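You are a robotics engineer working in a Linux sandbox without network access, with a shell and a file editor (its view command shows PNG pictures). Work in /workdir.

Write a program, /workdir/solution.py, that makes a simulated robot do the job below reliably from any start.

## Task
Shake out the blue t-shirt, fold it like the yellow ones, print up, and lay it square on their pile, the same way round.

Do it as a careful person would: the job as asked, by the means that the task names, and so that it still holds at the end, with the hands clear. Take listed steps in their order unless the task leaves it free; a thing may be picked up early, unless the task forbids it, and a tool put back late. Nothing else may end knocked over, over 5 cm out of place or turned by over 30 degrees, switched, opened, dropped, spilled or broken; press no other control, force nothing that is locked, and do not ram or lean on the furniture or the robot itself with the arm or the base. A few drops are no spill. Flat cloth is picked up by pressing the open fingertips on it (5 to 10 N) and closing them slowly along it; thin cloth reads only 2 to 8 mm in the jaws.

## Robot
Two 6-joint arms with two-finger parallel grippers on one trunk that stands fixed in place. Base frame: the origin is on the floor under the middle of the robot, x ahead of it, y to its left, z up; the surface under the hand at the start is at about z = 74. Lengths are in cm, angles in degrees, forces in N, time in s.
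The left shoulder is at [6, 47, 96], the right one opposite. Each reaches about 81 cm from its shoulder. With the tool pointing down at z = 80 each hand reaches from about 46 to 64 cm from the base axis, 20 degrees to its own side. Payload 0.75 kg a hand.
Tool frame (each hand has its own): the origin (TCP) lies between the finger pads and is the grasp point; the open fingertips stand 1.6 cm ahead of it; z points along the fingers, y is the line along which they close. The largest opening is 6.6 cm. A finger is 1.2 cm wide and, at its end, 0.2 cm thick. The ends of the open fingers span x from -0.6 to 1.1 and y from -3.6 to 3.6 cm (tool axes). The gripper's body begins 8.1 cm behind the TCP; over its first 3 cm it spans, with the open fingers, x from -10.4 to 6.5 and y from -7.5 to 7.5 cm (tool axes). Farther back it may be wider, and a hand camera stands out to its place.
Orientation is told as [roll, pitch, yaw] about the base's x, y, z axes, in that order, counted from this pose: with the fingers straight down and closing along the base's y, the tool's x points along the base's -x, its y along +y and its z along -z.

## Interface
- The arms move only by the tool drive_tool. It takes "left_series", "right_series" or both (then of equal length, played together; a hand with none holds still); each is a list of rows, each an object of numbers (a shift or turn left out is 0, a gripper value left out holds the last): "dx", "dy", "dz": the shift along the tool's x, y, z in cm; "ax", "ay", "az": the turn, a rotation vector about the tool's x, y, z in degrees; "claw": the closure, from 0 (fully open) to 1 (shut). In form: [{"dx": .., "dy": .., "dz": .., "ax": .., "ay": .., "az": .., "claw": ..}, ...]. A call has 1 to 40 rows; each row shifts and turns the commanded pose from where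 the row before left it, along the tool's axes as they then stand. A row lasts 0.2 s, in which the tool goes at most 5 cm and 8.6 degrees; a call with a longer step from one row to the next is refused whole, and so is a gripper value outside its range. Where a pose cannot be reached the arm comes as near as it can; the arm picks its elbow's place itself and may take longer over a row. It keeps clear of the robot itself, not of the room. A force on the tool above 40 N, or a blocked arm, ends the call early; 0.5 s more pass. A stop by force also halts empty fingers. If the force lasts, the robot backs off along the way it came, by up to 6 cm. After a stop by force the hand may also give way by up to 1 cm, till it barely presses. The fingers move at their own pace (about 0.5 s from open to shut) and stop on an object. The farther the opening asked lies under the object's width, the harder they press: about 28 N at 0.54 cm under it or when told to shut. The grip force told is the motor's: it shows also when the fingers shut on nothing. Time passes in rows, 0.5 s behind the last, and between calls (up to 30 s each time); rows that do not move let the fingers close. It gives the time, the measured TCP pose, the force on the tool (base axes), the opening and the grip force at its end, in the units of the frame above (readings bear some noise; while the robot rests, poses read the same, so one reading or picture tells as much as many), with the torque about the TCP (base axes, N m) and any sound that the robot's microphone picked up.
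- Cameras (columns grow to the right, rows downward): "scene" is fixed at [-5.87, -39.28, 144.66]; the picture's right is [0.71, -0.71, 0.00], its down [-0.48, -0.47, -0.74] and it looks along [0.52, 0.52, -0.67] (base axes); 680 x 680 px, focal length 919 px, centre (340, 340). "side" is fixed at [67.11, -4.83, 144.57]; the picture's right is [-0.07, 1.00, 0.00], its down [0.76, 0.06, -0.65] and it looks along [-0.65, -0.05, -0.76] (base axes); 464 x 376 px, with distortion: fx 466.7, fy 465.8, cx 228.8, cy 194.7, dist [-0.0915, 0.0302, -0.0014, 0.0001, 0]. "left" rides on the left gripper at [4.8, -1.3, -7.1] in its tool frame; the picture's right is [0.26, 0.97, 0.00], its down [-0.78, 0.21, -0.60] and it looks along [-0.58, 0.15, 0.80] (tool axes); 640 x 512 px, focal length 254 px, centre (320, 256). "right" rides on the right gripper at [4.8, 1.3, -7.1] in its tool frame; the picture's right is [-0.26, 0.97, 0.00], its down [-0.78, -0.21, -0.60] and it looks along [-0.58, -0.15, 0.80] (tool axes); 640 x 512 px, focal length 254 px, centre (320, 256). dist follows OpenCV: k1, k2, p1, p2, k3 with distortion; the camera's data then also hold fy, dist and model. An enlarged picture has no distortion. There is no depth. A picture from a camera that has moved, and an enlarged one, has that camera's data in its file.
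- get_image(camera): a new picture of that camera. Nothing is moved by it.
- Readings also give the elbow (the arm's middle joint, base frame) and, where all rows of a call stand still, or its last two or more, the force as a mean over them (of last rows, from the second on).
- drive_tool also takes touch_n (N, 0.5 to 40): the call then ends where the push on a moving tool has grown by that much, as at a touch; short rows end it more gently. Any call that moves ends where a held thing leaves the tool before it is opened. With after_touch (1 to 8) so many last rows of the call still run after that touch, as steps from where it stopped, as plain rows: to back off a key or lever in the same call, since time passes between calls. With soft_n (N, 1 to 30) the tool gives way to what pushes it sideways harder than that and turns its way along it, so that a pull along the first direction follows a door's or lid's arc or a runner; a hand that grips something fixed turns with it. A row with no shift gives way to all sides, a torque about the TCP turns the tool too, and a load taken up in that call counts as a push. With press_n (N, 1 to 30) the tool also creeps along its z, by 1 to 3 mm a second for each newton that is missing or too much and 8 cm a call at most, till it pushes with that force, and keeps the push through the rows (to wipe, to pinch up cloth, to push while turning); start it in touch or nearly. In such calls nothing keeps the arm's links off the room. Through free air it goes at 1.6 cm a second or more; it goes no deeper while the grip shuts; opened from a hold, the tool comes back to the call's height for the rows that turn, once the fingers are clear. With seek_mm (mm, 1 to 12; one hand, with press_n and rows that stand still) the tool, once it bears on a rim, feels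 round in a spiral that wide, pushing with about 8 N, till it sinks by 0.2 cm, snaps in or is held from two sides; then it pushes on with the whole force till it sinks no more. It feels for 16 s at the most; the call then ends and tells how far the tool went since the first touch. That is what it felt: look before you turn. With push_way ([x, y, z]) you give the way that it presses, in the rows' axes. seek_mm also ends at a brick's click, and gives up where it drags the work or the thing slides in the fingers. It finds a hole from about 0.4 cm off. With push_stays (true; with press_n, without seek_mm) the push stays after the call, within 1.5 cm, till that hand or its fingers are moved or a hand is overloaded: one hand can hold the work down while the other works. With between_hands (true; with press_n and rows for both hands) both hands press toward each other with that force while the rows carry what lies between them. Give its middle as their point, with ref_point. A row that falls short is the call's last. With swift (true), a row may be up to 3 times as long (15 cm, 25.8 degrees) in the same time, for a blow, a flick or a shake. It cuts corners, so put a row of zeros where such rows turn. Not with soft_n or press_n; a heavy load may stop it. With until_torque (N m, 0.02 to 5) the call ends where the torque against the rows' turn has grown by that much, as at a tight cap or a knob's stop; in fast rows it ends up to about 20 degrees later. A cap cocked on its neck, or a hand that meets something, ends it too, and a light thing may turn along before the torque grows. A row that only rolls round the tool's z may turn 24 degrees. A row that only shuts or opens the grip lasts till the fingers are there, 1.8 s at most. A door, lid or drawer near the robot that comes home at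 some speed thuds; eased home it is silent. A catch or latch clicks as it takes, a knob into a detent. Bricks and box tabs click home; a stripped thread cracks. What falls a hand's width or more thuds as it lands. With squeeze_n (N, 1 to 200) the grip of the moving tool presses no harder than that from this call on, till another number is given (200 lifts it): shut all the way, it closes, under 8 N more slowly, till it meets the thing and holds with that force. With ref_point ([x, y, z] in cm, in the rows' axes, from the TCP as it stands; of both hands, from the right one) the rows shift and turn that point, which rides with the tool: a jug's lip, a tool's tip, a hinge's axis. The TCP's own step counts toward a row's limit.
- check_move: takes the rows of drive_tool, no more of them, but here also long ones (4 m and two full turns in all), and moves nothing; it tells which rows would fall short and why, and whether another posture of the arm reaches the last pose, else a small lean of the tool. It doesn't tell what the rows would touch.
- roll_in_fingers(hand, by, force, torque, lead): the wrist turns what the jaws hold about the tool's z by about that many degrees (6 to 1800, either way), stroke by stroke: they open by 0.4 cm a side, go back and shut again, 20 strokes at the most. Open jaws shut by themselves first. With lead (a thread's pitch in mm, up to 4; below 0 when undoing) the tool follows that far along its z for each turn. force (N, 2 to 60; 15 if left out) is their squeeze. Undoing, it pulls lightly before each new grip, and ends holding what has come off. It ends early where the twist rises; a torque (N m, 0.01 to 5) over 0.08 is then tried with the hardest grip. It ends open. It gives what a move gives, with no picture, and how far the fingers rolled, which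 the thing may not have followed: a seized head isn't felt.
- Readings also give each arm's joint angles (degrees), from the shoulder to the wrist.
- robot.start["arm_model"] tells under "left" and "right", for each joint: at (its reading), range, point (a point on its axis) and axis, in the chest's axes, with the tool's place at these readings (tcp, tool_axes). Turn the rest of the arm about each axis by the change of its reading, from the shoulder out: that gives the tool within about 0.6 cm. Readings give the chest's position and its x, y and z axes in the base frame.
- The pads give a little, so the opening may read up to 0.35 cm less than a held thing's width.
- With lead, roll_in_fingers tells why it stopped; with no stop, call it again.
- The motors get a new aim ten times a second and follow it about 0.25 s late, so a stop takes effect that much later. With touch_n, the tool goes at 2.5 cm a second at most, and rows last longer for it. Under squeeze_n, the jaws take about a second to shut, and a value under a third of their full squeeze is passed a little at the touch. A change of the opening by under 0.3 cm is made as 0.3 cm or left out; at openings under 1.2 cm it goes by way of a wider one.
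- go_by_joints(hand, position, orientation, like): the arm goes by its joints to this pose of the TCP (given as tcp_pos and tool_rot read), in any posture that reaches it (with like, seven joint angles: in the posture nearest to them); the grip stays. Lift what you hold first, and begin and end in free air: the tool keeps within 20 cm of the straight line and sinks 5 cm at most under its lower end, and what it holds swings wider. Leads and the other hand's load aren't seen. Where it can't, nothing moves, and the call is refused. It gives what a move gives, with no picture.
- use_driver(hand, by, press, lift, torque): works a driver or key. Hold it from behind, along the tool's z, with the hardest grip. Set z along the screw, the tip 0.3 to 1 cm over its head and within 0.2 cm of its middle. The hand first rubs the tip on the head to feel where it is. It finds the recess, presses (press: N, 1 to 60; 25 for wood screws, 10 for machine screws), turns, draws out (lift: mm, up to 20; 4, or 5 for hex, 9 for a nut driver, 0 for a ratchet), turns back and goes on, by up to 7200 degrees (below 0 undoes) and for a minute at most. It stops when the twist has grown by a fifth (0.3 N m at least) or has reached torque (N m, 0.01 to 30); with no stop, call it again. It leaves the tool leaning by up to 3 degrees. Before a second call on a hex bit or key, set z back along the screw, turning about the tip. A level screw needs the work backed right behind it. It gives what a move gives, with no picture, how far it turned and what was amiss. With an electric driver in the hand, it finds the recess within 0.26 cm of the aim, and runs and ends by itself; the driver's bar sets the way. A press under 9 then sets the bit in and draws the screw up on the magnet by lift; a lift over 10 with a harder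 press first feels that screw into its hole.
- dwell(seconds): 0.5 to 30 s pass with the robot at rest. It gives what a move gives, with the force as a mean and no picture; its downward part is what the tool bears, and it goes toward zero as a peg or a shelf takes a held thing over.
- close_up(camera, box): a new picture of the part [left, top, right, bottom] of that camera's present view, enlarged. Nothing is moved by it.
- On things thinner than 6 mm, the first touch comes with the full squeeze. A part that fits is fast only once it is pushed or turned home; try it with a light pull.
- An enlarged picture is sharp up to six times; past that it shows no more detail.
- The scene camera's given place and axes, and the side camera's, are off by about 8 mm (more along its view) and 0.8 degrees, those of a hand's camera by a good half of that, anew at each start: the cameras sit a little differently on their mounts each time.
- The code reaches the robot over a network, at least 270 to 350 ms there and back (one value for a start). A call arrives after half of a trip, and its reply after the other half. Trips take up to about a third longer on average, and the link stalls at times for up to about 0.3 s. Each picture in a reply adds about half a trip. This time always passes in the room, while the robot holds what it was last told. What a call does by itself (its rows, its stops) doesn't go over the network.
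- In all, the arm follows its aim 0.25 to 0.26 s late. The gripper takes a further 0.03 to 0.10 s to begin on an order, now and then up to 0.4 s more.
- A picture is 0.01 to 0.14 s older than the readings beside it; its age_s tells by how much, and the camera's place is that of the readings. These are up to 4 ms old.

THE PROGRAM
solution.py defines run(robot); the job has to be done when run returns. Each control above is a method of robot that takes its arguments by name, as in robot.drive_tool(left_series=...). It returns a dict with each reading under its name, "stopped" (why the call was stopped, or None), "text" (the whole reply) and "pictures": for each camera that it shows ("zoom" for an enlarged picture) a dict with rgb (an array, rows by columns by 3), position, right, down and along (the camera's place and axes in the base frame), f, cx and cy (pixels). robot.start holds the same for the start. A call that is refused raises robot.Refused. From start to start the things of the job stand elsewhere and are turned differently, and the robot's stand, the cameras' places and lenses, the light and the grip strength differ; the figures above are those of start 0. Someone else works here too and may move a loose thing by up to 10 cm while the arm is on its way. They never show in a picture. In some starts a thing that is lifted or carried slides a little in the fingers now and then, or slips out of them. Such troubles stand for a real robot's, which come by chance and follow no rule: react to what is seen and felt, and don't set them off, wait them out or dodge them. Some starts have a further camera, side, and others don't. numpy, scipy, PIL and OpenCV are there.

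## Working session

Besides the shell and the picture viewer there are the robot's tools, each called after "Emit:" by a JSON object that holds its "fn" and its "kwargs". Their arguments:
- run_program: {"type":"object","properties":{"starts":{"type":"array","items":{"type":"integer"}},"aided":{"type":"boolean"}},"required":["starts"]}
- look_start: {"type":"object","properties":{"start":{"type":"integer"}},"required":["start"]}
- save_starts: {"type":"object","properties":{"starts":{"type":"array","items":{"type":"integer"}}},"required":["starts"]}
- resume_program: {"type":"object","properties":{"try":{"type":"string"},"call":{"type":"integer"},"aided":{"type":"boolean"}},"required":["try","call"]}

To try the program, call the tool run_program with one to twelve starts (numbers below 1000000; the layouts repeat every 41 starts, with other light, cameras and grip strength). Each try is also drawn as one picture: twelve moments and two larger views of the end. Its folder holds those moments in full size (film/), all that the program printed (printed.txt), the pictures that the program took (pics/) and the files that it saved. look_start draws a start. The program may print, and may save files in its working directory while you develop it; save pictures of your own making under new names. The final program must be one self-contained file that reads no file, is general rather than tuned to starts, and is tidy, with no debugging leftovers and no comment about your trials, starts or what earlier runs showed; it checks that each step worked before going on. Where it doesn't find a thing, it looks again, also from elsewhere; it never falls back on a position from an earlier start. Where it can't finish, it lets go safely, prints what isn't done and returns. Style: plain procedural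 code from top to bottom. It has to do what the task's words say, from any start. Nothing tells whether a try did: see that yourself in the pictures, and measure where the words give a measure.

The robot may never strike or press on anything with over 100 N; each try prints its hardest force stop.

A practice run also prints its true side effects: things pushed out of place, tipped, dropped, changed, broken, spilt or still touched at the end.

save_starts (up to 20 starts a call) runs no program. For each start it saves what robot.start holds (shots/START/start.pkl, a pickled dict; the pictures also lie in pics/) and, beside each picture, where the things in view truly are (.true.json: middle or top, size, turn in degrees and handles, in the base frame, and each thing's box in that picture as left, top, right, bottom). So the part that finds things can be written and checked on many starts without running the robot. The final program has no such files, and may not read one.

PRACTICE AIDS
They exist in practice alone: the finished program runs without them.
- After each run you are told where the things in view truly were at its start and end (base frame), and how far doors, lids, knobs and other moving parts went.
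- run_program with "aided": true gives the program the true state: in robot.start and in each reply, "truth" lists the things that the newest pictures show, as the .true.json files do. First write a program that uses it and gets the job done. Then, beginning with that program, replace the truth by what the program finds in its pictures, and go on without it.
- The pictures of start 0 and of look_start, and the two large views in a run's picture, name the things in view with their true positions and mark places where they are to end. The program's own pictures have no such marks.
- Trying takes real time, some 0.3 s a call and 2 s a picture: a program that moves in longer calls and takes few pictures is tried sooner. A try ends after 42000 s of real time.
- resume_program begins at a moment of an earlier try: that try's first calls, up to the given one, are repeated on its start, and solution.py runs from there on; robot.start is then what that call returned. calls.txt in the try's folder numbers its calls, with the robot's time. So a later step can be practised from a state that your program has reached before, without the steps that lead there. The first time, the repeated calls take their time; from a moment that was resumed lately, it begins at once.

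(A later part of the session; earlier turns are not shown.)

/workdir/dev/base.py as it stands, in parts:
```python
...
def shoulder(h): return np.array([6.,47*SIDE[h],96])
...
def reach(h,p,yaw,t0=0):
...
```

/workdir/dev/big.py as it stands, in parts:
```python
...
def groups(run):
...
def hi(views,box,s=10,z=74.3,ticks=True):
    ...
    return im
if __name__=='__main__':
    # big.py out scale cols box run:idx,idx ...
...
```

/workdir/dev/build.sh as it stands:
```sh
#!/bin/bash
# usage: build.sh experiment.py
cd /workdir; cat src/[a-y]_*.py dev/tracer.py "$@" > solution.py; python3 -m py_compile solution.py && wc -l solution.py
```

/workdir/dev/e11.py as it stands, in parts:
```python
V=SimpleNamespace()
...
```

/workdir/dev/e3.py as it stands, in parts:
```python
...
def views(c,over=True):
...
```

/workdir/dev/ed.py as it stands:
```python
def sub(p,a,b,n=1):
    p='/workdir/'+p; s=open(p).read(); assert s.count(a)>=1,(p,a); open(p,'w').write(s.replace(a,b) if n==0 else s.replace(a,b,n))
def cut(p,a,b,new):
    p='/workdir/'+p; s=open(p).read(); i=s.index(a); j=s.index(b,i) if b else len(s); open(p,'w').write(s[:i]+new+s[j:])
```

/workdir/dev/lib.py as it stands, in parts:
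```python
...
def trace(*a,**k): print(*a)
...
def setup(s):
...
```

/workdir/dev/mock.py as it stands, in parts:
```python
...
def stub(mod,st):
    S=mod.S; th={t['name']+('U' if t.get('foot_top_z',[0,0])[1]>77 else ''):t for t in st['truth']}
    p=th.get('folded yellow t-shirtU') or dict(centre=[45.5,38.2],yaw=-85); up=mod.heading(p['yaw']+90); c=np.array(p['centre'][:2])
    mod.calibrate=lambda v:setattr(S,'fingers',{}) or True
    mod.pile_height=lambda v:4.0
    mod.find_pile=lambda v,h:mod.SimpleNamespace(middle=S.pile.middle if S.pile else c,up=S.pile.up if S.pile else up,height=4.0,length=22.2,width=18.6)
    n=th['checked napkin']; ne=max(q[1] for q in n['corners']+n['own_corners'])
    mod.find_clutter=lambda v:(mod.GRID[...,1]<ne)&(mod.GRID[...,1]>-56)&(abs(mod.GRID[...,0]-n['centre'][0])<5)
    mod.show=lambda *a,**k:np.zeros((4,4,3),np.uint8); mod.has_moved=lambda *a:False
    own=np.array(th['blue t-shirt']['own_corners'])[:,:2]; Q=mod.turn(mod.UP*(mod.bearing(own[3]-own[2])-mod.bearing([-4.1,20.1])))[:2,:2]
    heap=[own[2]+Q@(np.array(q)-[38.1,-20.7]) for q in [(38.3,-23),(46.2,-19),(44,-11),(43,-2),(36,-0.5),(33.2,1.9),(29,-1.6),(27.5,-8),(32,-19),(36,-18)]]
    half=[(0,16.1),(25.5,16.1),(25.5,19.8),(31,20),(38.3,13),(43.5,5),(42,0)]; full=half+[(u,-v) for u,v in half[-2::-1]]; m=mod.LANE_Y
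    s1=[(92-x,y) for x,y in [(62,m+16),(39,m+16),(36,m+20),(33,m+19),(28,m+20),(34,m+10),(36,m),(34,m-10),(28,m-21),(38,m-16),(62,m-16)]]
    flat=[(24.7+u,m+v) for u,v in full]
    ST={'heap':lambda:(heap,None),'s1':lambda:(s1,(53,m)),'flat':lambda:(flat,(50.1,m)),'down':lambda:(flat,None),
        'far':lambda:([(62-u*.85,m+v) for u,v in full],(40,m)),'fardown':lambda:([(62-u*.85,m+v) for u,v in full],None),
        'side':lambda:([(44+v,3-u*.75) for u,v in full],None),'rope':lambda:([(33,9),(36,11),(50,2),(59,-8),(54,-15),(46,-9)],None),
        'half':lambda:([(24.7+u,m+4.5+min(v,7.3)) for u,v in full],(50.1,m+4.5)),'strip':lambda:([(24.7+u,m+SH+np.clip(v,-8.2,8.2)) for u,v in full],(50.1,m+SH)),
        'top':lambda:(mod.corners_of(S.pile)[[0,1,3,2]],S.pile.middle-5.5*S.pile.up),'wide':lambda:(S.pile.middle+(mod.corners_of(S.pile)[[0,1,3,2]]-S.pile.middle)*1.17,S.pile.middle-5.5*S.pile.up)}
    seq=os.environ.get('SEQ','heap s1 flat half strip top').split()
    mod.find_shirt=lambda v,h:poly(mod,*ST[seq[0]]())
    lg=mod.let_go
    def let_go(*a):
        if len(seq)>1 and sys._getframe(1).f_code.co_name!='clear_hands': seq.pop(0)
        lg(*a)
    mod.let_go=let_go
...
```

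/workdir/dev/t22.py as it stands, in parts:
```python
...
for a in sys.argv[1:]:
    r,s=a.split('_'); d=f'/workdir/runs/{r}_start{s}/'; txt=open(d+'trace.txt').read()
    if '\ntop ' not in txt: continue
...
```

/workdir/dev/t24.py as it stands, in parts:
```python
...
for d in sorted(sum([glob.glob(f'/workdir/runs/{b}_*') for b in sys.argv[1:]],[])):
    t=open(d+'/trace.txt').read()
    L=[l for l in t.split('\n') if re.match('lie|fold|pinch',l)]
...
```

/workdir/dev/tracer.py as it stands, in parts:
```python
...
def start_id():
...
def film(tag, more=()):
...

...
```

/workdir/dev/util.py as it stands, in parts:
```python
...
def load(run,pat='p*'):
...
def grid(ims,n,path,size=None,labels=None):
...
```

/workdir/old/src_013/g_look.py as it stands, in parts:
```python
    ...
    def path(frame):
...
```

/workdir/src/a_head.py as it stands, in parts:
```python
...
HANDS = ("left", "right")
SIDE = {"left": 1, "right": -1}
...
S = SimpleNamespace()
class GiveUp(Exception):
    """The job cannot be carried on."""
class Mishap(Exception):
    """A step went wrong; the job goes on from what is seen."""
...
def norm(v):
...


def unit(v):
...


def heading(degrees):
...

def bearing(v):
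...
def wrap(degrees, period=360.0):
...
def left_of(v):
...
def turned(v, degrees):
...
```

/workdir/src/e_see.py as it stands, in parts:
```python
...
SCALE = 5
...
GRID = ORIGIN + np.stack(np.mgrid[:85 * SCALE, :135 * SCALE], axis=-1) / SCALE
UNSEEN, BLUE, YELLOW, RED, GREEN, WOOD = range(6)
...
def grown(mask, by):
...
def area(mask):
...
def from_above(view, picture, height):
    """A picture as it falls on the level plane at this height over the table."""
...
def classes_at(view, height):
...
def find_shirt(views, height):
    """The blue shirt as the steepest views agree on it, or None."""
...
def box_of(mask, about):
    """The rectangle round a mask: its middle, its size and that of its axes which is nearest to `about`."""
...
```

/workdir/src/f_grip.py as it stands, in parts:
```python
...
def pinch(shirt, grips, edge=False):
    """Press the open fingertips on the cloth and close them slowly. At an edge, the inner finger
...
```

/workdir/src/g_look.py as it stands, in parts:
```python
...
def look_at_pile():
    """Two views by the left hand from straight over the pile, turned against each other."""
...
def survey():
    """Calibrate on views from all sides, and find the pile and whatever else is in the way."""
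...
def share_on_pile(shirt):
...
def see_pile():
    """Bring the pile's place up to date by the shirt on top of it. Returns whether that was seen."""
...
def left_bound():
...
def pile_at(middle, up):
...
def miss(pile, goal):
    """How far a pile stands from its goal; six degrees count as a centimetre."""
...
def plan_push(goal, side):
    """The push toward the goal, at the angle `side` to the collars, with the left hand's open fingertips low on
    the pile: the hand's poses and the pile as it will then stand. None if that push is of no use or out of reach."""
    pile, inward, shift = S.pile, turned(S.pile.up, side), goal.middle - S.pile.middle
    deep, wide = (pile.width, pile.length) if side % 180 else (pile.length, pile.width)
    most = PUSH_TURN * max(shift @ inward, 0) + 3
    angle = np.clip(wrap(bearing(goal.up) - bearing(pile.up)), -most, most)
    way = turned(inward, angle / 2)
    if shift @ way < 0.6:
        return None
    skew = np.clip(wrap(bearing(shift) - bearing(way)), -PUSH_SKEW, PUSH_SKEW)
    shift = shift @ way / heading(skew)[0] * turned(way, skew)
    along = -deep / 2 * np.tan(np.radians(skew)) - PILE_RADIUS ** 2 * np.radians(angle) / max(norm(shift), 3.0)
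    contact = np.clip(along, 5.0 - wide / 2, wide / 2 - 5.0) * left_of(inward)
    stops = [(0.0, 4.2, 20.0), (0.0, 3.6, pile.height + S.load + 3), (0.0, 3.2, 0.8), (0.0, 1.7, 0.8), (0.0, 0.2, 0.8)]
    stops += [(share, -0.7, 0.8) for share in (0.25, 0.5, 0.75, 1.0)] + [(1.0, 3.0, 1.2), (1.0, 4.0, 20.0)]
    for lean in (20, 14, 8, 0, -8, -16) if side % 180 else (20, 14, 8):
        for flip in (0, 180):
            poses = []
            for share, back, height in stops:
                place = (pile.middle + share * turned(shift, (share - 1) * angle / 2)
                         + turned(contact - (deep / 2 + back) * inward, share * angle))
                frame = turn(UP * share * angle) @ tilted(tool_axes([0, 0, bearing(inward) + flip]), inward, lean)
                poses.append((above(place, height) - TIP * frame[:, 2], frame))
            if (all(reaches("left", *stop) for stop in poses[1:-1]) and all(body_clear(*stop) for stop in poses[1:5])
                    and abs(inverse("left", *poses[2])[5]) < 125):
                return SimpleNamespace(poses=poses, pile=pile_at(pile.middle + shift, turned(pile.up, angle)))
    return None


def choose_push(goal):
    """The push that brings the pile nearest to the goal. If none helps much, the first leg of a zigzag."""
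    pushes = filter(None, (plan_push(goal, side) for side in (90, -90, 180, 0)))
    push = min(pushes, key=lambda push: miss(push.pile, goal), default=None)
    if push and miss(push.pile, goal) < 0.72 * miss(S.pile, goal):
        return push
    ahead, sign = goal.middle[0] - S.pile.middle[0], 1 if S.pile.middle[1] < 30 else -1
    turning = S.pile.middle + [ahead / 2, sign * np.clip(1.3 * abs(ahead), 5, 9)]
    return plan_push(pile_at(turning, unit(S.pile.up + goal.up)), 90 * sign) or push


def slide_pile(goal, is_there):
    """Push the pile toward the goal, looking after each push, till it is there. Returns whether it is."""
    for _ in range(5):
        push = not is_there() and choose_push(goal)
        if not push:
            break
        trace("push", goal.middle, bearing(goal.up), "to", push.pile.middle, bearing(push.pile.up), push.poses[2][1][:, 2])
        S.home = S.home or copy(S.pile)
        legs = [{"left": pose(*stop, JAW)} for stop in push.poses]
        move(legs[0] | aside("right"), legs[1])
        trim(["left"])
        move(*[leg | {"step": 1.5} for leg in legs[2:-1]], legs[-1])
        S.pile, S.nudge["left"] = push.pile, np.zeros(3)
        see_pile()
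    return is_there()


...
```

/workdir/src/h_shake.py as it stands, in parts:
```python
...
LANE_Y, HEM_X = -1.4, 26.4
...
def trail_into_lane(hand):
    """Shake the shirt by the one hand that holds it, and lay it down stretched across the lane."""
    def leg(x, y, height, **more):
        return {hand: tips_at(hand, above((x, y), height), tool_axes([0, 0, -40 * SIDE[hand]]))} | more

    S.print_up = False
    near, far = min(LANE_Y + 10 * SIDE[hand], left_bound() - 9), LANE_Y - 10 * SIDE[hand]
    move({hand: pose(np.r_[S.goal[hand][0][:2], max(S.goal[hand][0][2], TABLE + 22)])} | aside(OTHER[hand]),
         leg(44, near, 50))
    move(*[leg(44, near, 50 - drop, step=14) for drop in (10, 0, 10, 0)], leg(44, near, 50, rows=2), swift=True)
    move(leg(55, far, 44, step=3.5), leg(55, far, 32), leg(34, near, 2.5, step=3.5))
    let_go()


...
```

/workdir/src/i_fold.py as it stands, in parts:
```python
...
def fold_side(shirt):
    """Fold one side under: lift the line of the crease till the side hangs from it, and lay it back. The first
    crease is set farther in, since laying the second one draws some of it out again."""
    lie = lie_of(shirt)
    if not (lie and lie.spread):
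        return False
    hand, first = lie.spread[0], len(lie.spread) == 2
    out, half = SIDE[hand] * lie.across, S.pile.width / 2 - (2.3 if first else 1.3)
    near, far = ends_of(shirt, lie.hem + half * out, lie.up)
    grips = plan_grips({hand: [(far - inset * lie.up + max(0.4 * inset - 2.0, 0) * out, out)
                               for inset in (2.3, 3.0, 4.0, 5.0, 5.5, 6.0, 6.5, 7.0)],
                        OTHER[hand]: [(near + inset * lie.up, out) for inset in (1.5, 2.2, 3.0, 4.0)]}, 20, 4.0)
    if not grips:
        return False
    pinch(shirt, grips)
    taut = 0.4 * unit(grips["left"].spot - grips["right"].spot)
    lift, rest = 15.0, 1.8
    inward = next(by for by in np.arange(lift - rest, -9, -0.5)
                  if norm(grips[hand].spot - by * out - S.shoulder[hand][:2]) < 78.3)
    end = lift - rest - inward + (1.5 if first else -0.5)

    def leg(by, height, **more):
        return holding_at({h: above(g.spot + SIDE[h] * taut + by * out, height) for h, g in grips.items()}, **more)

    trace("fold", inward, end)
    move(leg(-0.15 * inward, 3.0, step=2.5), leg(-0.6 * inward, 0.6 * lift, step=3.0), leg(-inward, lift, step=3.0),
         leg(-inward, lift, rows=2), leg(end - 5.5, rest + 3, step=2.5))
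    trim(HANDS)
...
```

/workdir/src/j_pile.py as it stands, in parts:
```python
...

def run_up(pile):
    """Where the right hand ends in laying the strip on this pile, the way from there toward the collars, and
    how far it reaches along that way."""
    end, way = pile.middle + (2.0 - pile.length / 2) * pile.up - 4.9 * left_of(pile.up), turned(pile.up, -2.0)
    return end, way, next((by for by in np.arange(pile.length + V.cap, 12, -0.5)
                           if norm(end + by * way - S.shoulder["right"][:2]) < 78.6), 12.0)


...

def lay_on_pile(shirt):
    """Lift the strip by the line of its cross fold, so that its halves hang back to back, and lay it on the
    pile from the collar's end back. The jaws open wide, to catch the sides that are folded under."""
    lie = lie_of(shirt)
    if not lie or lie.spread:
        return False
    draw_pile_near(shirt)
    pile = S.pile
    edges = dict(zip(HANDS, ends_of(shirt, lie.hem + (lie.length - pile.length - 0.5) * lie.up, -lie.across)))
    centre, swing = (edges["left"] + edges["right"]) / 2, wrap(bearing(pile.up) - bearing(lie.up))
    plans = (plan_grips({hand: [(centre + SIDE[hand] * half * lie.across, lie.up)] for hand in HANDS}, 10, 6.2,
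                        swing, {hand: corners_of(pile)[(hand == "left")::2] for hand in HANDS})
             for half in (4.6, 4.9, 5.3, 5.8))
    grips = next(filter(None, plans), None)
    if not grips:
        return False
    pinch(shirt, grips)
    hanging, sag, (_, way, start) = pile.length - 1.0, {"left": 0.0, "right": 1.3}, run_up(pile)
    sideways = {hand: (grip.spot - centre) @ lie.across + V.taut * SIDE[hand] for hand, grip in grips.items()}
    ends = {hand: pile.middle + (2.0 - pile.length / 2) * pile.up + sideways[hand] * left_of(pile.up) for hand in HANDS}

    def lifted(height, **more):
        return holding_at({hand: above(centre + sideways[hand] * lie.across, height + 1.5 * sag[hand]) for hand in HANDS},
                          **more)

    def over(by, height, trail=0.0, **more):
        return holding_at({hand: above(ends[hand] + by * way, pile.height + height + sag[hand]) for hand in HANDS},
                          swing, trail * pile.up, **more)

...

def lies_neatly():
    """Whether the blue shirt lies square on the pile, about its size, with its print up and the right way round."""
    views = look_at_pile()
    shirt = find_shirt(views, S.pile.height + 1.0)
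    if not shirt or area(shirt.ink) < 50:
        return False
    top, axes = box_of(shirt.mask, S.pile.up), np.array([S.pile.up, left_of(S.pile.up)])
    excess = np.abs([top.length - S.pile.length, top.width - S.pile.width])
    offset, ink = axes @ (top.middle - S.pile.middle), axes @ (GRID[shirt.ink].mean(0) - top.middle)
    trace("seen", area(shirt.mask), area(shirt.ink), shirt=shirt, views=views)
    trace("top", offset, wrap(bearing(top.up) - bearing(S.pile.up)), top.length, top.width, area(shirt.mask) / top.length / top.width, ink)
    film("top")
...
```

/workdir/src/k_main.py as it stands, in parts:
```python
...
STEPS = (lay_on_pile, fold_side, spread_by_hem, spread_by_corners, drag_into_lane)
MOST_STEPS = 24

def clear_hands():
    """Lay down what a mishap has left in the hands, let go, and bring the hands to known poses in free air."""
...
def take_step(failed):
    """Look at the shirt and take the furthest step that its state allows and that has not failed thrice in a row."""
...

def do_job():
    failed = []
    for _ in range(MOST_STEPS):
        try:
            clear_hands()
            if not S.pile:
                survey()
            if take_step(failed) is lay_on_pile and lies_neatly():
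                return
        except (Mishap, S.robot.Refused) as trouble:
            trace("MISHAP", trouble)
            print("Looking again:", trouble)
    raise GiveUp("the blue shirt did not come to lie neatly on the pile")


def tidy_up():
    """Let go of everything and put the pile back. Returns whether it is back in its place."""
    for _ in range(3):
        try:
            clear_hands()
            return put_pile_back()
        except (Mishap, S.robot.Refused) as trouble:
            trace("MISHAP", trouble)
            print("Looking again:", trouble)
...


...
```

```bash
cd /workdir/dev; cat > t25.py <<'E'
# package edges in the pile's axes
from lib import *
import big
def package(a):
    r,s=a.split('_'); d=f'/workdir/runs/{r}_start{s}/'; txt=open(d+'trace.txt').read()
    if '\ntop ' not in txt: return None
    os.environ['NV']='2'; G=big.groups(f'{r}_start{s}')
    t=txt[:txt.rindex('\ntop ')]; n=int(re.findall(r'#(\d+)',t)[-1])
    P=[l for l in t.split('\n') if l.startswith('pile')][-1]; c=np.array(P.split('[')[1].split(']')[0].split(),float); b=float(P.split(']')[1].split()[0])
    return find_shirt(G[n],5.2),c,heading(b),G[n]
if __name__=='__main__':
  for a in sys.argv[1:]:
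    p=package(a)
    if not p: continue
    sh,c,up,_=p; q=(sh.points-c)@np.array([up,left_of(up)]).T
    band=lambda lo,hi:q[(q[:,0]>lo)&(q[:,0]<hi),1]
    near=lambda s:q[(q[:,1]*s>4)&(q[:,1]*s<7),0]
    print(a,'near L,R',np.array([near(1).min(),near(-1).min()]).round(1),'far',np.array([near(1).max(),near(-1).max()]).round(1),'left',np.array([band(l,l+4).max() for l in(-10,-5,0,5)]).round(1),'right',np.array([band(l,l+4).min() for l in(-10,-5,0,5)]).round(1),'size',np.ptp(q,axis=0).round(1))
E
python3 t25.py 014_62 014_64 014_65 014_67 014_69 014_71 014_85 013_49 013_53 011_10 012_51 012_66
```

```text
014_62 near L,R [-11.1 -10.8] far [10.5 11.3] left [8.6 9.5 9.7 9.2] right [ -9.6  -9.9 -10.   -9.8] size [22.4 19.7]
014_64 near L,R [-11.4 -10.9] far [10.4 11.2] left [ 9.3  9.6 10.3 10.4] right [ -9.8 -10.1 -10.3  -9.9] size [22.7 20.6]
014_65 near L,R [-11.4 -11.3] far [11.2 11. ] left [8.3 8.6 9.2 9.4] right [ -8.9  -9.6 -10.1 -10. ] size [23.2 19.5]
014_67 near L,R [-11.5 -11.2] far [10.7 11. ] left [ 9.   9.4 10.  10.2] right [ -9.   -9.4 -10.   -9.9] size [22.7 20.2]
014_69 near L,R [-11.6 -10.7] far [10.5 11.5] left [ 9.   9.4 10.8  9.8] right [-10.4 -11.  -11.3 -11.3] size [23.  22.2]
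014_71 near L,R [-11.7 -11. ] far [10.4 11.2] left [ 8.6  9.6 10.3  9.4] right [ -9.9 -10.5 -10.6 -10.6] size [23.2 21. ]
014_85 near L,R [-11.5 -11.2] far [11.8 11.5] left [ 9.3  9.4  9.8 10.1] right [ -9.2  -9.6 -10.   -9.7] size [23.3 20.1]
013_49 near L,R [-12.  -11.3] far [11.2 11.6] left [ 8.3  8.8 10.1  9.5] right [ -9.3  -9.6  -9.9 -10. ] size [23.6 20.1]
013_53 near L,R [-11.8 -11.3] far [10.8 10.7] left [8.3 9.2 9.7 9.7] right [-8.7 -9.3 -9.7 -9.8] size [22.6 19.5]
011_10 near L,R [-11.9 -11.8] far [11.5 11.2] left [8.3 8.8 9.6 9.7] right [ -8.9  -9.4 -10.   -9.9] size [23.5 19.7]
012_51 near L,R [-12.2 -10.7] far [10.5 11.3] left [ 8.8  9.3 10.  10.1] right [ -9.1  -9.6 -10.2 -10.2] size [23.6 20.4]
012_66 near L,R [-10.8 -11. ] far [10.7 11.2] left [9.  9.  9.5 9.6] right [ -9.   -9.5 -10.2 -10.3] size [22.2 20. ]
```

```bash
cd /workdir; python3 - <<'E'
import sys; sys.path.insert(0,'dev')
from ed import *
sub('src/i_fold.py','(2.3 if first else 1.3)','(2.6 if first else 1.75)')
sub('src/i_fold.py','(1.5 if first else -0.5)','(0.6 if first else -0.5)')
sub('src/i_fold.py','(2.3, 3.0, 4.0, 5.0, 5.5, 6.0, 6.5, 7.0)','(2.3, 3.0, 4.0, 4.5, 5.0, 5.5, 6.0, 6.5, 7.0, 7.5)')
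g='src/g_look.py'
sub(g,'''    stops += [(share, -0.7, 0.8) for share in (0.25, 0.5, 0.75, 1.0)] + [(1.0, 3.0, 1.2), (1.0, 4.0, 20.0)]
    for lean in (20, 14, 8, 0, -8, -16) if side % 180 else (20, 14, 8):
''','''    stops += [(share, -0.7, 0.8) for share in (0.25, 0.5, 0.75, 1.0)] + [(1.0, 3.0, 1.2), (1.0, 4.0, 20.0)]
    for lean in (20, 14, 8, 0, -8, -16) if side else (20, 14):
''')
sub(g,'''turned(contact - (deep / 2 + back) * inward, share * angle))''','''turned(contact - (deep / 2 + max(back, 0.5 * back + JUT if side == 180 else back)) * inward, share * angle))''') if 0 else None
sub(g,'''    stops = [(0.0, 4.2, 20.0), (0.0, 3.6, pile.height + S.load + 3), (0.0, 3.2, 0.8), (0.0, 1.7, 0.8), (0.0, 0.2, 0.8)]
    stops += [(share, -0.7, 0.8) for''','''    jut = 1.7 if side == 180 else 0.0
    stops = [(0.0, 4.2, 20.0), (0.0, 3.6, pile.height + S.load + 3), (0.0, 3.4, 0.8), (0.0, 1.8 + jut / 2, 0.8),
             (0.0, 0.2 + jut, 0.8)]
    stops += [(share, jut - 0.7, 0.8) for''')
sub(g,'''the pile: the hand's poses and the pile as it will then stand. None if that push is of no use or out of reach."""''','''the pile: the hand's poses and the pile as it will then stand. None if that push is of no use or out of reach.
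    At the collars' end, the lower shirts jut out."""''')
cut(g,'def choose_push','def slide_pile','''def choose_push(goal, sides):
    """The push that brings the pile nearest to the goal. If none helps much, the first leg of a zigzag."""
    pushes = filter(None, (plan_push(goal, side) for side in sides))
    push = min(pushes, key=lambda push: miss(push.pile, goal), default=None)
    if push and miss(push.pile, goal) < 0.72 * miss(S.pile, goal):
        return push
    ahead, sign = goal.middle[0] - S.pile.middle[0], 1 if S.pile.middle[1] < 30 else -1
    turning = S.pile.middle + [ahead / 2, sign * np.clip(1.3 * abs(ahead), 5, 9)]
    return 90 in sides and (plan_push(pile_at(turning, unit(S.pile.up + goal.up)), 90 * sign) or push)


''')
sub(g,'def slide_pile(goal, is_there):','def slide_pile(goal, is_there, sides=(90, -90, 180, 0)):')
sub(g,'choose_push(goal)\n        if not','choose_push(goal, sides)\n        if not')
cut('src/j_pile.py','def run_up','def lay_on_pile','''def fold_place(pile, hand, sideways):
    """Where a hand is to put down its end of the cross fold."""
    return pile.middle + (2.4 + 0.25 * SIDE[hand] - pile.length / 2) * pile.up + (sideways + 0.2) * left_of(pile.up)


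def run_up(pile):
    """The way from the cross fold's place toward the collars, and how far the right hand reaches along it."""
    end, way = fold_place(pile, "right", -5.3), turned(pile.up, -2.0)
    return way, next((by for by in np.arange(pile.length + V.cap, 12, -0.5)
                      if norm(end + by * way - S.shoulder["right"][:2]) < 78.6), 12.0)


def draw_pile_near(shirt):
    """Slide the pile up beside the strip, since the right hand does not reach its far end otherwise.
    No push comes from the strip's side."""
    def is_near():
        return miss(S.pile, goal) < 0.8 or run_up(S.pile)[1] > S.pile.length - 0.2 and S.pile.middle[1] < 25

    if not see_pile():
        raise Mishap("the pile of yellow shirts is not to be seen")
    edge = shirt.points[shirt.points[:, 0] < 54, 1].max()
    goal = pile_at((29.0 + S.pile.length / 2, edge + 2.8 + S.pile.width / 2), heading(-4))
    slide_pile(goal, is_near, sides=(-90, 180))
    trace("reach", run_up(S.pile), left_bound(), edge)


''')
j='src/j_pile.py'
sub(j,'''    pile = S.pile
    edges''','''    pile, (way, start) = S.pile, run_up(S.pile)
    edges''')
sub(j,'''    if not grips:
        return False
    pinch(shirt, grips)
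    hanging, sag, (_, way, start) = pile.length - 1.0, {"left": 0.0, "right": 1.3}, run_up(pile)
''','''    if not grips or start < pile.length - 6.0:
        return False
    pinch(shirt, grips)
    hanging, sag = pile.length - 1.0, {"left": 0.0, "right": 1.3}
''')
sub(j,'''    ends = {hand: pile.middle + (2.0 - pile.length / 2) * pile.up + sideways[hand] * left_of(pile.up) for hand in HANDS}
''','''    ends = {hand: fold_place(pile, hand, sideways[hand]) for hand in HANDS}
''')
E
cd dev; cat > t26.py <<'E'
from t25 import *
import pickle
D={}
for d in sorted(glob.glob('/workdir/runs/01[0-9]_start*')):
    a=os.path.basename(d).replace('start','')
    if os.path.exists('/tmp/pk_'+a): continue
    try: p=package(a)
    except Exception as e: print(a,repr(e)); continue
    if p and p[0] is not None: pickle.dump((p,S.offset,S.fingers),open('/tmp/pk_'+a,'wb'))
E
time python3 t26.py; ls /tmp/pk_* | wc -l
```

```text
36
real	0m32.234s
user	0m30.438s
sys	0m1.222s
```

```bash
cd /workdir/dev; cat > t27.py <<'E'
from lib import *
import big
setup(0); ims=[];lab=[]
def creases(shirt,views,top):
    smooth=grown(shirt.mask,-1.4)&~grown(shirt.ink,0.8)
    along,across=((GRID-top.middle)@top.up,(GRID-top.middle)@left_of(top.up))
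    smooth&=np.hypot(along-top.length/2,across)>8.0
    out=[]
    for v in views:
        blue=grown(classes_at(v,5.2)==BLUE,-0.6)&smooth
        shade=np.log(from_above(v,v.rgb,5.2).astype(np.float32).sum(2)+30)
        ok=(classes_at(v,5.2)==BLUE).astype(np.float32); ok=grown(ok>0,-0.4).astype(np.float32)
        bl=lambda s:cv2.GaussianBlur(shade*ok,(0,0),s*SCALE)/(cv2.GaussianBlur(ok,(0,0),s*SCALE)+1e-6)
        d=bl(0.25)-bl(1.2); out.append((d,blue))
    return out
for f in sorted(glob.glob('/tmp/pk_*')):
    (sh,c,up,views),S.offset,S.fingers=pickle.load(open(f,'rb')); a=f[8:]
    if sys.argv[1:] and a[:3] not in sys.argv[1:]: continue
    top=box_of(sh.mask,up); q=(sh.points-c)@np.array([up,left_of(up)]).T
    C=creases(sh,views,top); rough=[100*np.std(d[m]) for d,m in C]; dark=[area((d<-0.05)&m) for d,m in C]
    band=lambda lo,hi:q[(q[:,0]>lo)&(q[:,0]<hi),1]
    flare=[band(-3,8).max()-band(-10,-6).max(),band(-10,-6).min()-band(-3,8).min()]
    print(a,'lo',q.min(0).round(1),'hi',q.max(0).round(1),'box %.1f %.1f fill %.2f'%(top.length,top.width,area(sh.mask)/top.length/top.width),'flare',np.round(flare,1),'rough',np.round(rough,1),'dark',np.round(dark,1))
    ims.append(big.hi(views[1:]+views[:1],(c[0]-14,c[0]+14,c[1]-13,c[1]+13),8,z=79.2,ticks=False)); lab.append(a)
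grid(ims,9,'/workdir/v/a.jpg',labels=lab)
E
python3 t27.py
```

```text
010_11 lo [-22.9 -52. ] hi [ 14.3 -16.8] box 36.1 31.8 fill 0.81 flare [-0.5  8.5] rough [3.3 2.8] dark [31.1 22.2]
010_18 lo [-14.5 -65. ] hi [ 15.7 -20.4] box 27.5 42.7 fill 0.75 flare [3.1 9.1] rough [4.1 2.3] dark [13.8  7.5]
010_27 lo [-16.7 -53.8] hi [ 20.3 -20.3] box 36.0 30.7 fill 0.82 flare [-0.2  8.1] rough [3.2 3.3] dark [27.7 20.1]Traceback (most recent call last):
  File "/workdir/dev/t27.py", line 22, in <module>
    flare=[band(-3,8).max()-band(-10,-6).max(),band(-10,-6).min()-band(-3,8).min()]
                            ~~~~~~~~~~~~~~~~^^
    return umr_maximum(a, axis, None, out, keepdims, initial, where)
ValueError: zero-size array to reduction operation maximum which has no identity
```

```bash
cd /workdir/dev; python3 t27.py 011 012 013 014
```

```text
011_10 lo [-11.9 -10. ] hi [11.6  9.7] box 22.9 19.5 fill 0.91 flare [1.4 1.1] rough [2.2 2.2] dark [1.6 1.8]
011_13 lo [-12.  -10.1] hi [ 9.5 12.1] box 20.9 21.9 fill 0.91 flare [1.4 0.2] rough [3.3 3.4] dark [14.  12.9]
011_22 lo [-12.7  -9. ] hi [ 9.8 10.7] box 22.2 19.4 fill 0.91 flare [1.5 0.4] rough [2.3 2.1] dark [1.3 1.1]
011_36 lo [-12.1  -8.6] hi [11.1 10.7] box 22.7 18.9 fill 0.91 flare [2.1 0.2] rough [2.3 2.3] dark [3.1 2.8]
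011_4 lo [-11.2 -14. ] hi [11.1 12.5] box 21.8 25.5 fill 0.84 flare [3.1 4.3] rough [2.2 2.2] dark [3.  3.3]
012_43 lo [-12.3 -10.3] hi [10.1  8.5] box 21.5 18.7 fill 0.91 flare [0.9 0.7] rough [8.7 9.2] dark [18.7 18.6]
012_45 lo [-12.4  -9.5] hi [10.8 11.4] box 22.5 20.4 fill 0.91 flare [2.1 0.3] rough [2.5 2.7] dark [5.  4.6]
012_51 lo [-12.3 -10.2] hi [11.3 10.1] box 22.1 20.1 fill 0.92 flare [1.4 1.1] rough [3.1 3.1] dark [13.3 13.7]
012_54 lo [-12.2  -9.8] hi [11.3 11.5] box 22.2 20.9 fill 0.91 flare [2.2 0.3] rough [2.1 2. ] dark [3.4 2.4]
012_58 lo [-11.7 -12.2] hi [11.2 10.8] box 22.1 22.5 fill 0.88 flare [2.  2.3] rough [3.2 3. ] dark [11.3  9.7]
012_63 lo [-10.5 -10.4] hi [12. 11.] box 21.9 21.1 fill 0.91 flare [2.3 1.1] rough [3.4 3.3] dark [12.5 10.9]
012_66 lo [-11.  -10.3] hi [11.2  9.6] box 21.7 19.7 fill 0.93 flare [0.7 1.3] rough [3.7 3.9] dark [15.4 15.2]
012_68 lo [-12.4 -10.3] hi [11.3 11.5] box 22.2 21.2 fill 0.91 flare [2.5 0.5] rough [2.3 2.4] dark [2.1 2.1]
012_77 lo [-11.6 -12.2] hi [10.1 11.6] box 20.9 23.3 fill 0.87 flare [2.9 2. ] rough [2.7 2.8] dark [5.4 7.2]
013_42 lo [-10.9 -10.6] hi [11.9 10.4] box 22.2 20.6 fill 0.89 flare [2.3 1.8] rough [4.1 4.4] dark [12.3 14.2]
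013_46 lo [-11.3  -9.3] hi [11.5  9.6] box 21.9 18.5 fill 0.90 flare [1.7 0.2] rough [4.1 4.3] dark [13.4 14. ]
013_47 lo [-12.1  -9.4] hi [8.5 9.1] box 20.2 18.1 fill 0.91 flare [0.4 0.6] rough [4.6 4.7] dark [10. 10.]
013_48 lo [-11.5  -9.4] hi [10.8  9.4] box 21.4 18.4 fill 0.93 flare [1.5 0.4] rough [4.2 4.3] dark [6.5 6.5]
013_49 lo [-12. -10.] hi [11.6 10.1] box 22.9 19.5 fill 0.94 flare [1.7 0.7] rough [2.3 2.2] dark [2.7 2.1]
013_50 lo [-11.7 -10.4] hi [10.3 10.1] box 20.7 20.4 fill 0.91 flare [1.2 0.8] rough [2.4 2.5] dark [4.3 4.2]
013_53 lo [-11.8  -9.8] hi [10.8  9.7] box 22.1 19.5 fill 0.91 flare [1.5 1.1] rough [2.4 2.3] dark [4.6 3.8]
013_55 lo [-12.9  -9.1] hi [8.  8.6] box 20.2 17.5 fill 0.85 flare [0.9 0.1] rough [9.  8.9] dark [16.1 15.8]
013_56 lo [-11.3  -8.2] hi [9.6 8.6] box 20.5 16.5 fill 0.91 flare [1.4 0.2] rough [7.8 7.5] dark [12.5 11.6]
013_57 lo [-11.6  -9.1] hi [10.8  8.3] box 21.4 17.4 fill 0.87 flare [0.3 0.5] rough [5.4 5.7] dark [12.5 11.8]
013_60 lo [-11.5  -9. ] hi [7.9 8.8] box 18.7 17.4 fill 0.83 flare [1.  0.9] rough [7.3 6.8] dark [7.4 7.6]
014_62 lo [-11.1 -10. ] hi [11.3  9.7] box 21.7 19.5 fill 0.94 flare [1.1 0.4] rough [2.3 2.1] dark [2.8 1.4]
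014_64 lo [-11.4 -10.3] hi [11.2 10.4] box 22.0 20.2 fill 0.95 flare [1.  0.5] rough [2.3 2.2] dark [3.7 3.8]
014_65 lo [-11.6 -10.1] hi [11.6  9.4] box 22.6 19.2 fill 0.93 flare [1.1 1.2] rough [2.5 2.4] dark [3.6 3.2]
014_67 lo [-11.5 -10. ] hi [11.2 10.2] box 22.1 19.8 fill 0.93 flare [1.2 1. ] rough [2.3 2.3] dark [4.1 4.3]
014_69 lo [-11.6 -11.3] hi [11.5 10.8] box 21.8 21.7 fill 0.91 flare [1.8 0.9] rough [3. 3.] dark [ 8.6 10.4]
014_71 lo [-11.7 -10.6] hi [11.5 10.3] box 22.1 20.7 fill 0.91 flare [1.8 0.8] rough [2.9 2.9] dark [8.  7.3]
014_85 lo [-11.5 -10. ] hi [11.8 10.1] box 22.8 19.7 fill 0.94 flare [0.8 0.8] rough [2.6 2.5] dark [4.5 4.8]
```

View /workdir/v/a.jpg

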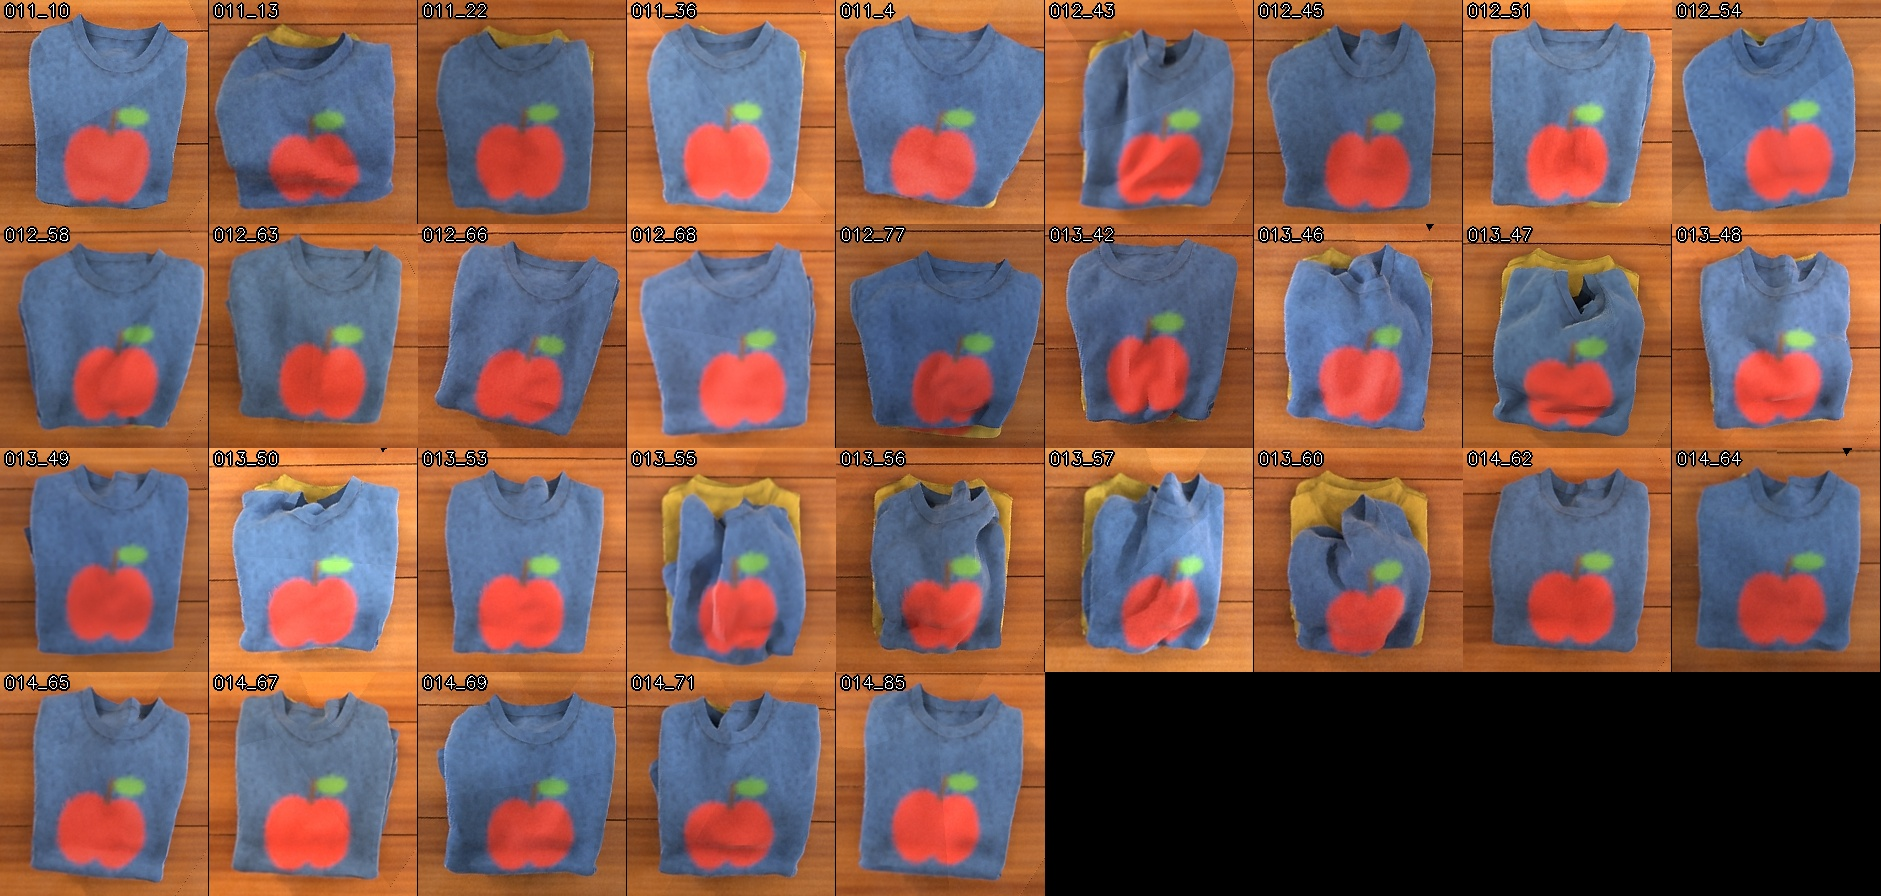

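```bash
cd /workdir; python3 - <<'E'
import sys; sys.path.insert(0,'dev')
from ed import *
cut('src/j_pile.py','def lies_neatly',None,'''def creasing(view, places, height):
    """How unevenly the blue cloth is shaded at these places."""
    blue = grown(classes_at(view, height) == BLUE, -0.4)
    shade = blue * np.log(from_above(view, view.rgb, height).sum(2) + 30.0)
    fine, coarse = (ndimage.gaussian_filter(shade, blur * SCALE) / (ndimage.gaussian_filter(1.0 * blue, blur * SCALE) + 1e-6)
                    for blur in (0.25, 1.2))
    return np.std((fine - coarse)[places & grown(blue, -0.2)])


def flaws_on_pile():
    """What keeps the blue shirt from lying neatly on the pile."""
    views, pile = look_at_pile(), S.pile
    shirt = find_shirt(views, pile.height + 1.0)
    if not shirt or area(shirt.ink) < 50 or share_on_pile(shirt) < 0.7:
        return ["it does not lie print up on the pile"]
    axes, size = np.array([pile.up, left_of(pile.up)]).T, np.array([pile.length, pile.width]) + 0.5
    rim, top = (shirt.points - pile.middle) @ axes, box_of(shirt.mask, pile.up)
    bounds, ink = np.array([rim.min(0), rim.max(0)]), (GRID[shirt.ink].mean(0) - top.middle) @ axes
    at_fold = rim[rim[:, 0] < bounds[0, 0] + 5.0, 1]
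    plain = grown(shirt.mask, -1.4) & (np.linalg.norm(GRID - top.middle - top.length / 2 * top.up, axis=2) > 8.0)
    flare = max(at_fold.min() - bounds[0, 1], bounds[1, 1] - at_fold.max())
    creases = min(creasing(view, plain, pile.height + 1.0) for view in views)
    trace("seen", area(shirt.mask), area(shirt.ink), shirt=shirt, views=views)
    trace("top", bounds.ravel(), wrap(bearing(top.up) - bearing(pile.up)), top.length, top.width, area(shirt.mask) / top.length / top.width, ink, flare, 100 * creases)
    film("top")
    checks = {"its size differs": np.abs([top.length, top.width] - size).max() < 2.2,
              "its edges are off the pile's": np.abs(np.abs(bounds) - size / 2).max() < 2.2,
              "it is not square": (top.up @ pile.up > heading(8)[0] and flare < 2.5
                                   and area(shirt.mask) > 0.87 * top.length * top.width),
              "its print is off": ink[0] < -3.5 and abs(ink[1]) < 1.8,
              "it is creased": creases < 0.04}
    return [flaw for flaw, passed in checks.items() if not passed]
''')
k='src/k_main.py'
sub(k,'MOST_STEPS = 24','MOST_STEPS, MOST_LAYINGS = 30, 3')
cut(k,'def do_job','def tidy_up','''def do_job():
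    failed, layings = [], 0
    for _ in range(MOST_STEPS):
        try:
            clear_hands()
            if not S.pile:
                survey()
            if take_step(failed) is lay_on_pile:
                flaws, layings = flaws_on_pile(), layings + 1
                if not flaws:
                    return
                if layings == MOST_LAYINGS:
                    raise GiveUp("the blue shirt is folded, but " + " and ".join(flaws))
                print("Folding the shirt anew:", " and ".join(flaws))
        except (Mishap, S.robot.Refused) as trouble:
            trace("MISHAP", trouble)
            print("Looking again:", trouble)
    raise GiveUp("the blue shirt is not folded and on the pile")


''')
sub('src/h_shake.py','''    near, far = min(LANE_Y + 10 * SIDE[hand], left_bound() - 9), LANE_Y - 10 * SIDE[hand]
''','''    near, far = (min(LANE_Y + 10, left_bound() - 9), LANE_Y - 11)[::SIDE[hand]]
''')
open('dev/e12.py','w').write('''

V=SimpleNamespace(n=0)
_run=run; _flaws=flaws_on_pile
def run(robot):
    global MOST_STEPS, MOST_LAYINGS, flaws_on_pile
    k=STARTS.index(start_id()) if start_id() in STARTS else start_id()%12
    V.taut=[0.7,1.0][k//2%2]; V.cap=[1.0,3.0][k%2]
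    MOST_STEPS=16; MOST_LAYINGS=2
    def flaws_on_pile():
        f=_flaws(); trace('flaws',f); V.n+=1; return f+['forced']*(V.n==1)
    S.robot=robot; trace('variant',vars(V))
    try: _run(robot); film('end'); look_at_pile()
    except Exception as e:
        import traceback; trace('STOP',traceback.format_exc()); print('stop:',repr(e)[:80])
STARTS=[73,74,75,76, 78,79,80,102, 111,113,137,142]
''')
E
bash dev/build.sh dev/e12.py; cd dev; cat > t28.py <<'E'
from lib import *
setup(0); film=lambda *a:None; trace=lambda *a,**k:a[0]=='top' and print('   ',*[np.round(x,2) for x in a[1:]],end=' ')
for f in sorted(glob.glob('/tmp/pk_*')):
    (sh,c,up,views),S.offset,S.fingers=pickle.load(open(f,'rb')); a=f[8:]
    S.pile=SimpleNamespace(middle=c,up=up,length=22.2,width=18.7,height=4.0); look_at_pile=lambda:views
    print(a,end=''); print([x.split()[-1] for x in flaws_on_pile()])
E
python3 t28.py; sed -i 's/mod.has_moved=lambda \*a:False/mod.has_moved=lambda *a:False; mod.creasing=lambda *a:0.02/' mock.py; (SH=1.2 SEQ="heap s1 flat half strip top rope s1 flat half strip top" WHERE=1 timeout 450 python3 mock.py 14 19 20 29 2>&1) ; for s in 14 19 20 29; do echo == $s; grep -E '^(push|lay|STOP|MISHAP|flaws|fold)' /tmp/mock_start$s/trace.txt; done
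```

```text
1381 solution.py
010_11Folding the shirt anew: forced
The blue shirt lies folded on the pile.
   14 510 ('NEAR', 'pinch', 4) ('NEAR', 'lift_and_shake', 4)
Folding the shirt anew: forced
The blue shirt lies folded on the pile.
   19 514 ('NEAR', 'pinch', 4) ('NEAR', 'lift_and_shake', 4)
Folding the shirt anew: forced
The blue shirt lies folded on the pile.
   20 510 ('NEAR', 'pinch', 4) ('NEAR', 'lift_and_shake', 4)
Folding the shirt anew: forced
The blue shirt lies folded on the pile.
   29 517 ('NEAR', 'pinch', 4) ('NEAR', 'lift_and_shake', 4)
== 14
fold 11.70 2.10
fold 11.20 1.50
push [40.1 20.1] -4.00 to [42.67 20.55] -4.00 [ 0.14 -0.31 -0.94]
lay 21.20 22.20 -3.99 [array([34.6, 26.9, 79.8]), array([33.4, 15.8, 81.1])]
flaws []
push [43.   31.15] -4.00 to [43.   31.15] -4.00 [ 0.02  0.34 -0.94]
fold 11.70 2.10
fold 11.20 1.50
push [40.1 20.1] -4.00 to [40.1 20.1] -4.00 [-0.02 -0.34 -0.94]
lay 21.20 23.20 -3.99 [array([32.1, 26.5, 79.8]), array([30.8, 15.3, 81.1])]
flaws []
push [45.9 33.5] 24.00 to [43.33 33.05] 24.00 [ 0.02  0.34 -0.94]
== 19
fold 11.70 2.10
fold 11.20 1.50
push [40.1 20.1] -4.00 to [41.94 20.23] -4.00 [ 0.07 -0.33 -0.94]
lay 21.20 23.70 -3.99 [array([33.9, 26.6, 79.8]), array([32.6, 15.5, 81.1])]
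flaws []
push [43.   31.15] -4.00 to [43.   31.15] -4.00 [ 0.02  0.34 -0.94]
fold 11.70 2.10
fold 11.20 1.50
push [40.1 20.1] -4.00 to [40.1 20.1] -4.00 [-0.02 -0.34 -0.94]
lay 21.20 25.20 -3.99 [array([32.1, 26.5, 79.8]), array([30.8, 15.3, 81.1])]
flaws []
push [45.9 31.1] 12.00 to [44.06 30.97] 12.00 [ 0.02  0.34 -0.94]
== 20
fold 11.70 2.10
fold 11.20 1.50
push [40.1 20.1] -4.00 to [41.77 20.33] -4.00 [ 0.12 -0.32 -0.94]
lay 21.20 23.20 -3.99 [array([33.7, 26.4, 79.8]), array([32.5, 15.9, 81.1])]
flaws []
push [43.   31.15] -4.00 to [43.   31.15] -4.00 [ 0.02  0.34 -0.94]
fold 11.70 2.10
fold 11.20 1.50
push [40.1 20.1] -4.00 to [40.1 20.1] -4.00 [-0.02 -0.34 -0.94]
lay 21.20 23.20 -3.99 [array([32.1, 26.2, 79.8]), array([30.8, 15.6, 81.1])]
flaws []
push [46.  35.1] 20.00 to [44.33 34.87] 20.00 [ 0.02  0.34 -0.94]
== 29
fold 11.70 2.10
fold 11.20 1.50
push [40.1 20.1] -4.00 to [40.1 20.1] -4.00 [ 0.05 -0.34 -0.94]
lay 21.20 25.20 -3.99 [array([32.1, 26.2, 79.8]), array([30.8, 15.6, 81.1])]
flaws []
push [43.   31.15] -4.00 to [43.   31.15] -4.00 [ 0.02  0.34 -0.94]
fold 11.70 2.10
fold 11.20 1.50
push [40.1 20.1] -4.00 to [40.1 20.1] -4.00 [-0.02 -0.34 -0.94]
lay 21.20 25.20 -3.99 [array([32.1, 26.2, 79.8]), array([30.8, 15.6, 81.1])]
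flaws []
push [45.7 37.4] 9.00 to [45.7 37.4] 9.00 [ 0.02  0.34 -0.94]Traceback (most recent call last):
  File "/workdir/dev/t28.py", line 6, in <module>
    print(a,end=''); print([x.split()[-1] for x in flaws_on_pile()])
                                                   ~~~~~~~~~~~~~^^
  File "/workdir/src/j_pile.py", line 83, in flaws_on_pile
    views, pile = look_at_pile(), S.pile
                  ~~~~~~~~~~~~^^
  File "/workdir/src/g_look.py", line 38, in look_at_pile
    move({"left": tips_at("left", camera - frame @ [4.8, -1.3, -7.1 - TIP], frame, JAW)} | aside("right"))
                  ~~~~~~~^^^^^^^^^^^^^^^^^^^^^^^^^^^^^^^^^^^^^^^^^^^^^^^^^^^^^^^^^^^^^^
  File "/workdir/src/f_grip.py", line 79, in tips_at
    if reaches(hand, place - TIP * leaned[:, 2], leaned):
       ~~~~~~~^^^^^^^^^^^^^^^^^^^^^^^^^^^^^^^^^^^^^^^^^^
  File "/workdir/src/b_arm.py", line 59, in reaches
    q = motor_angles(hand, place, frame)
  File "/workdir/src/b_arm.py", line 55, in motor_angles
    return inverse(hand, place + S.nudge[hand], frame) - S.offset[hand][:6]
                                 ^^^^^^^
AttributeError: 'types.SimpleNamespace' object has no attribute 'nudge'
```

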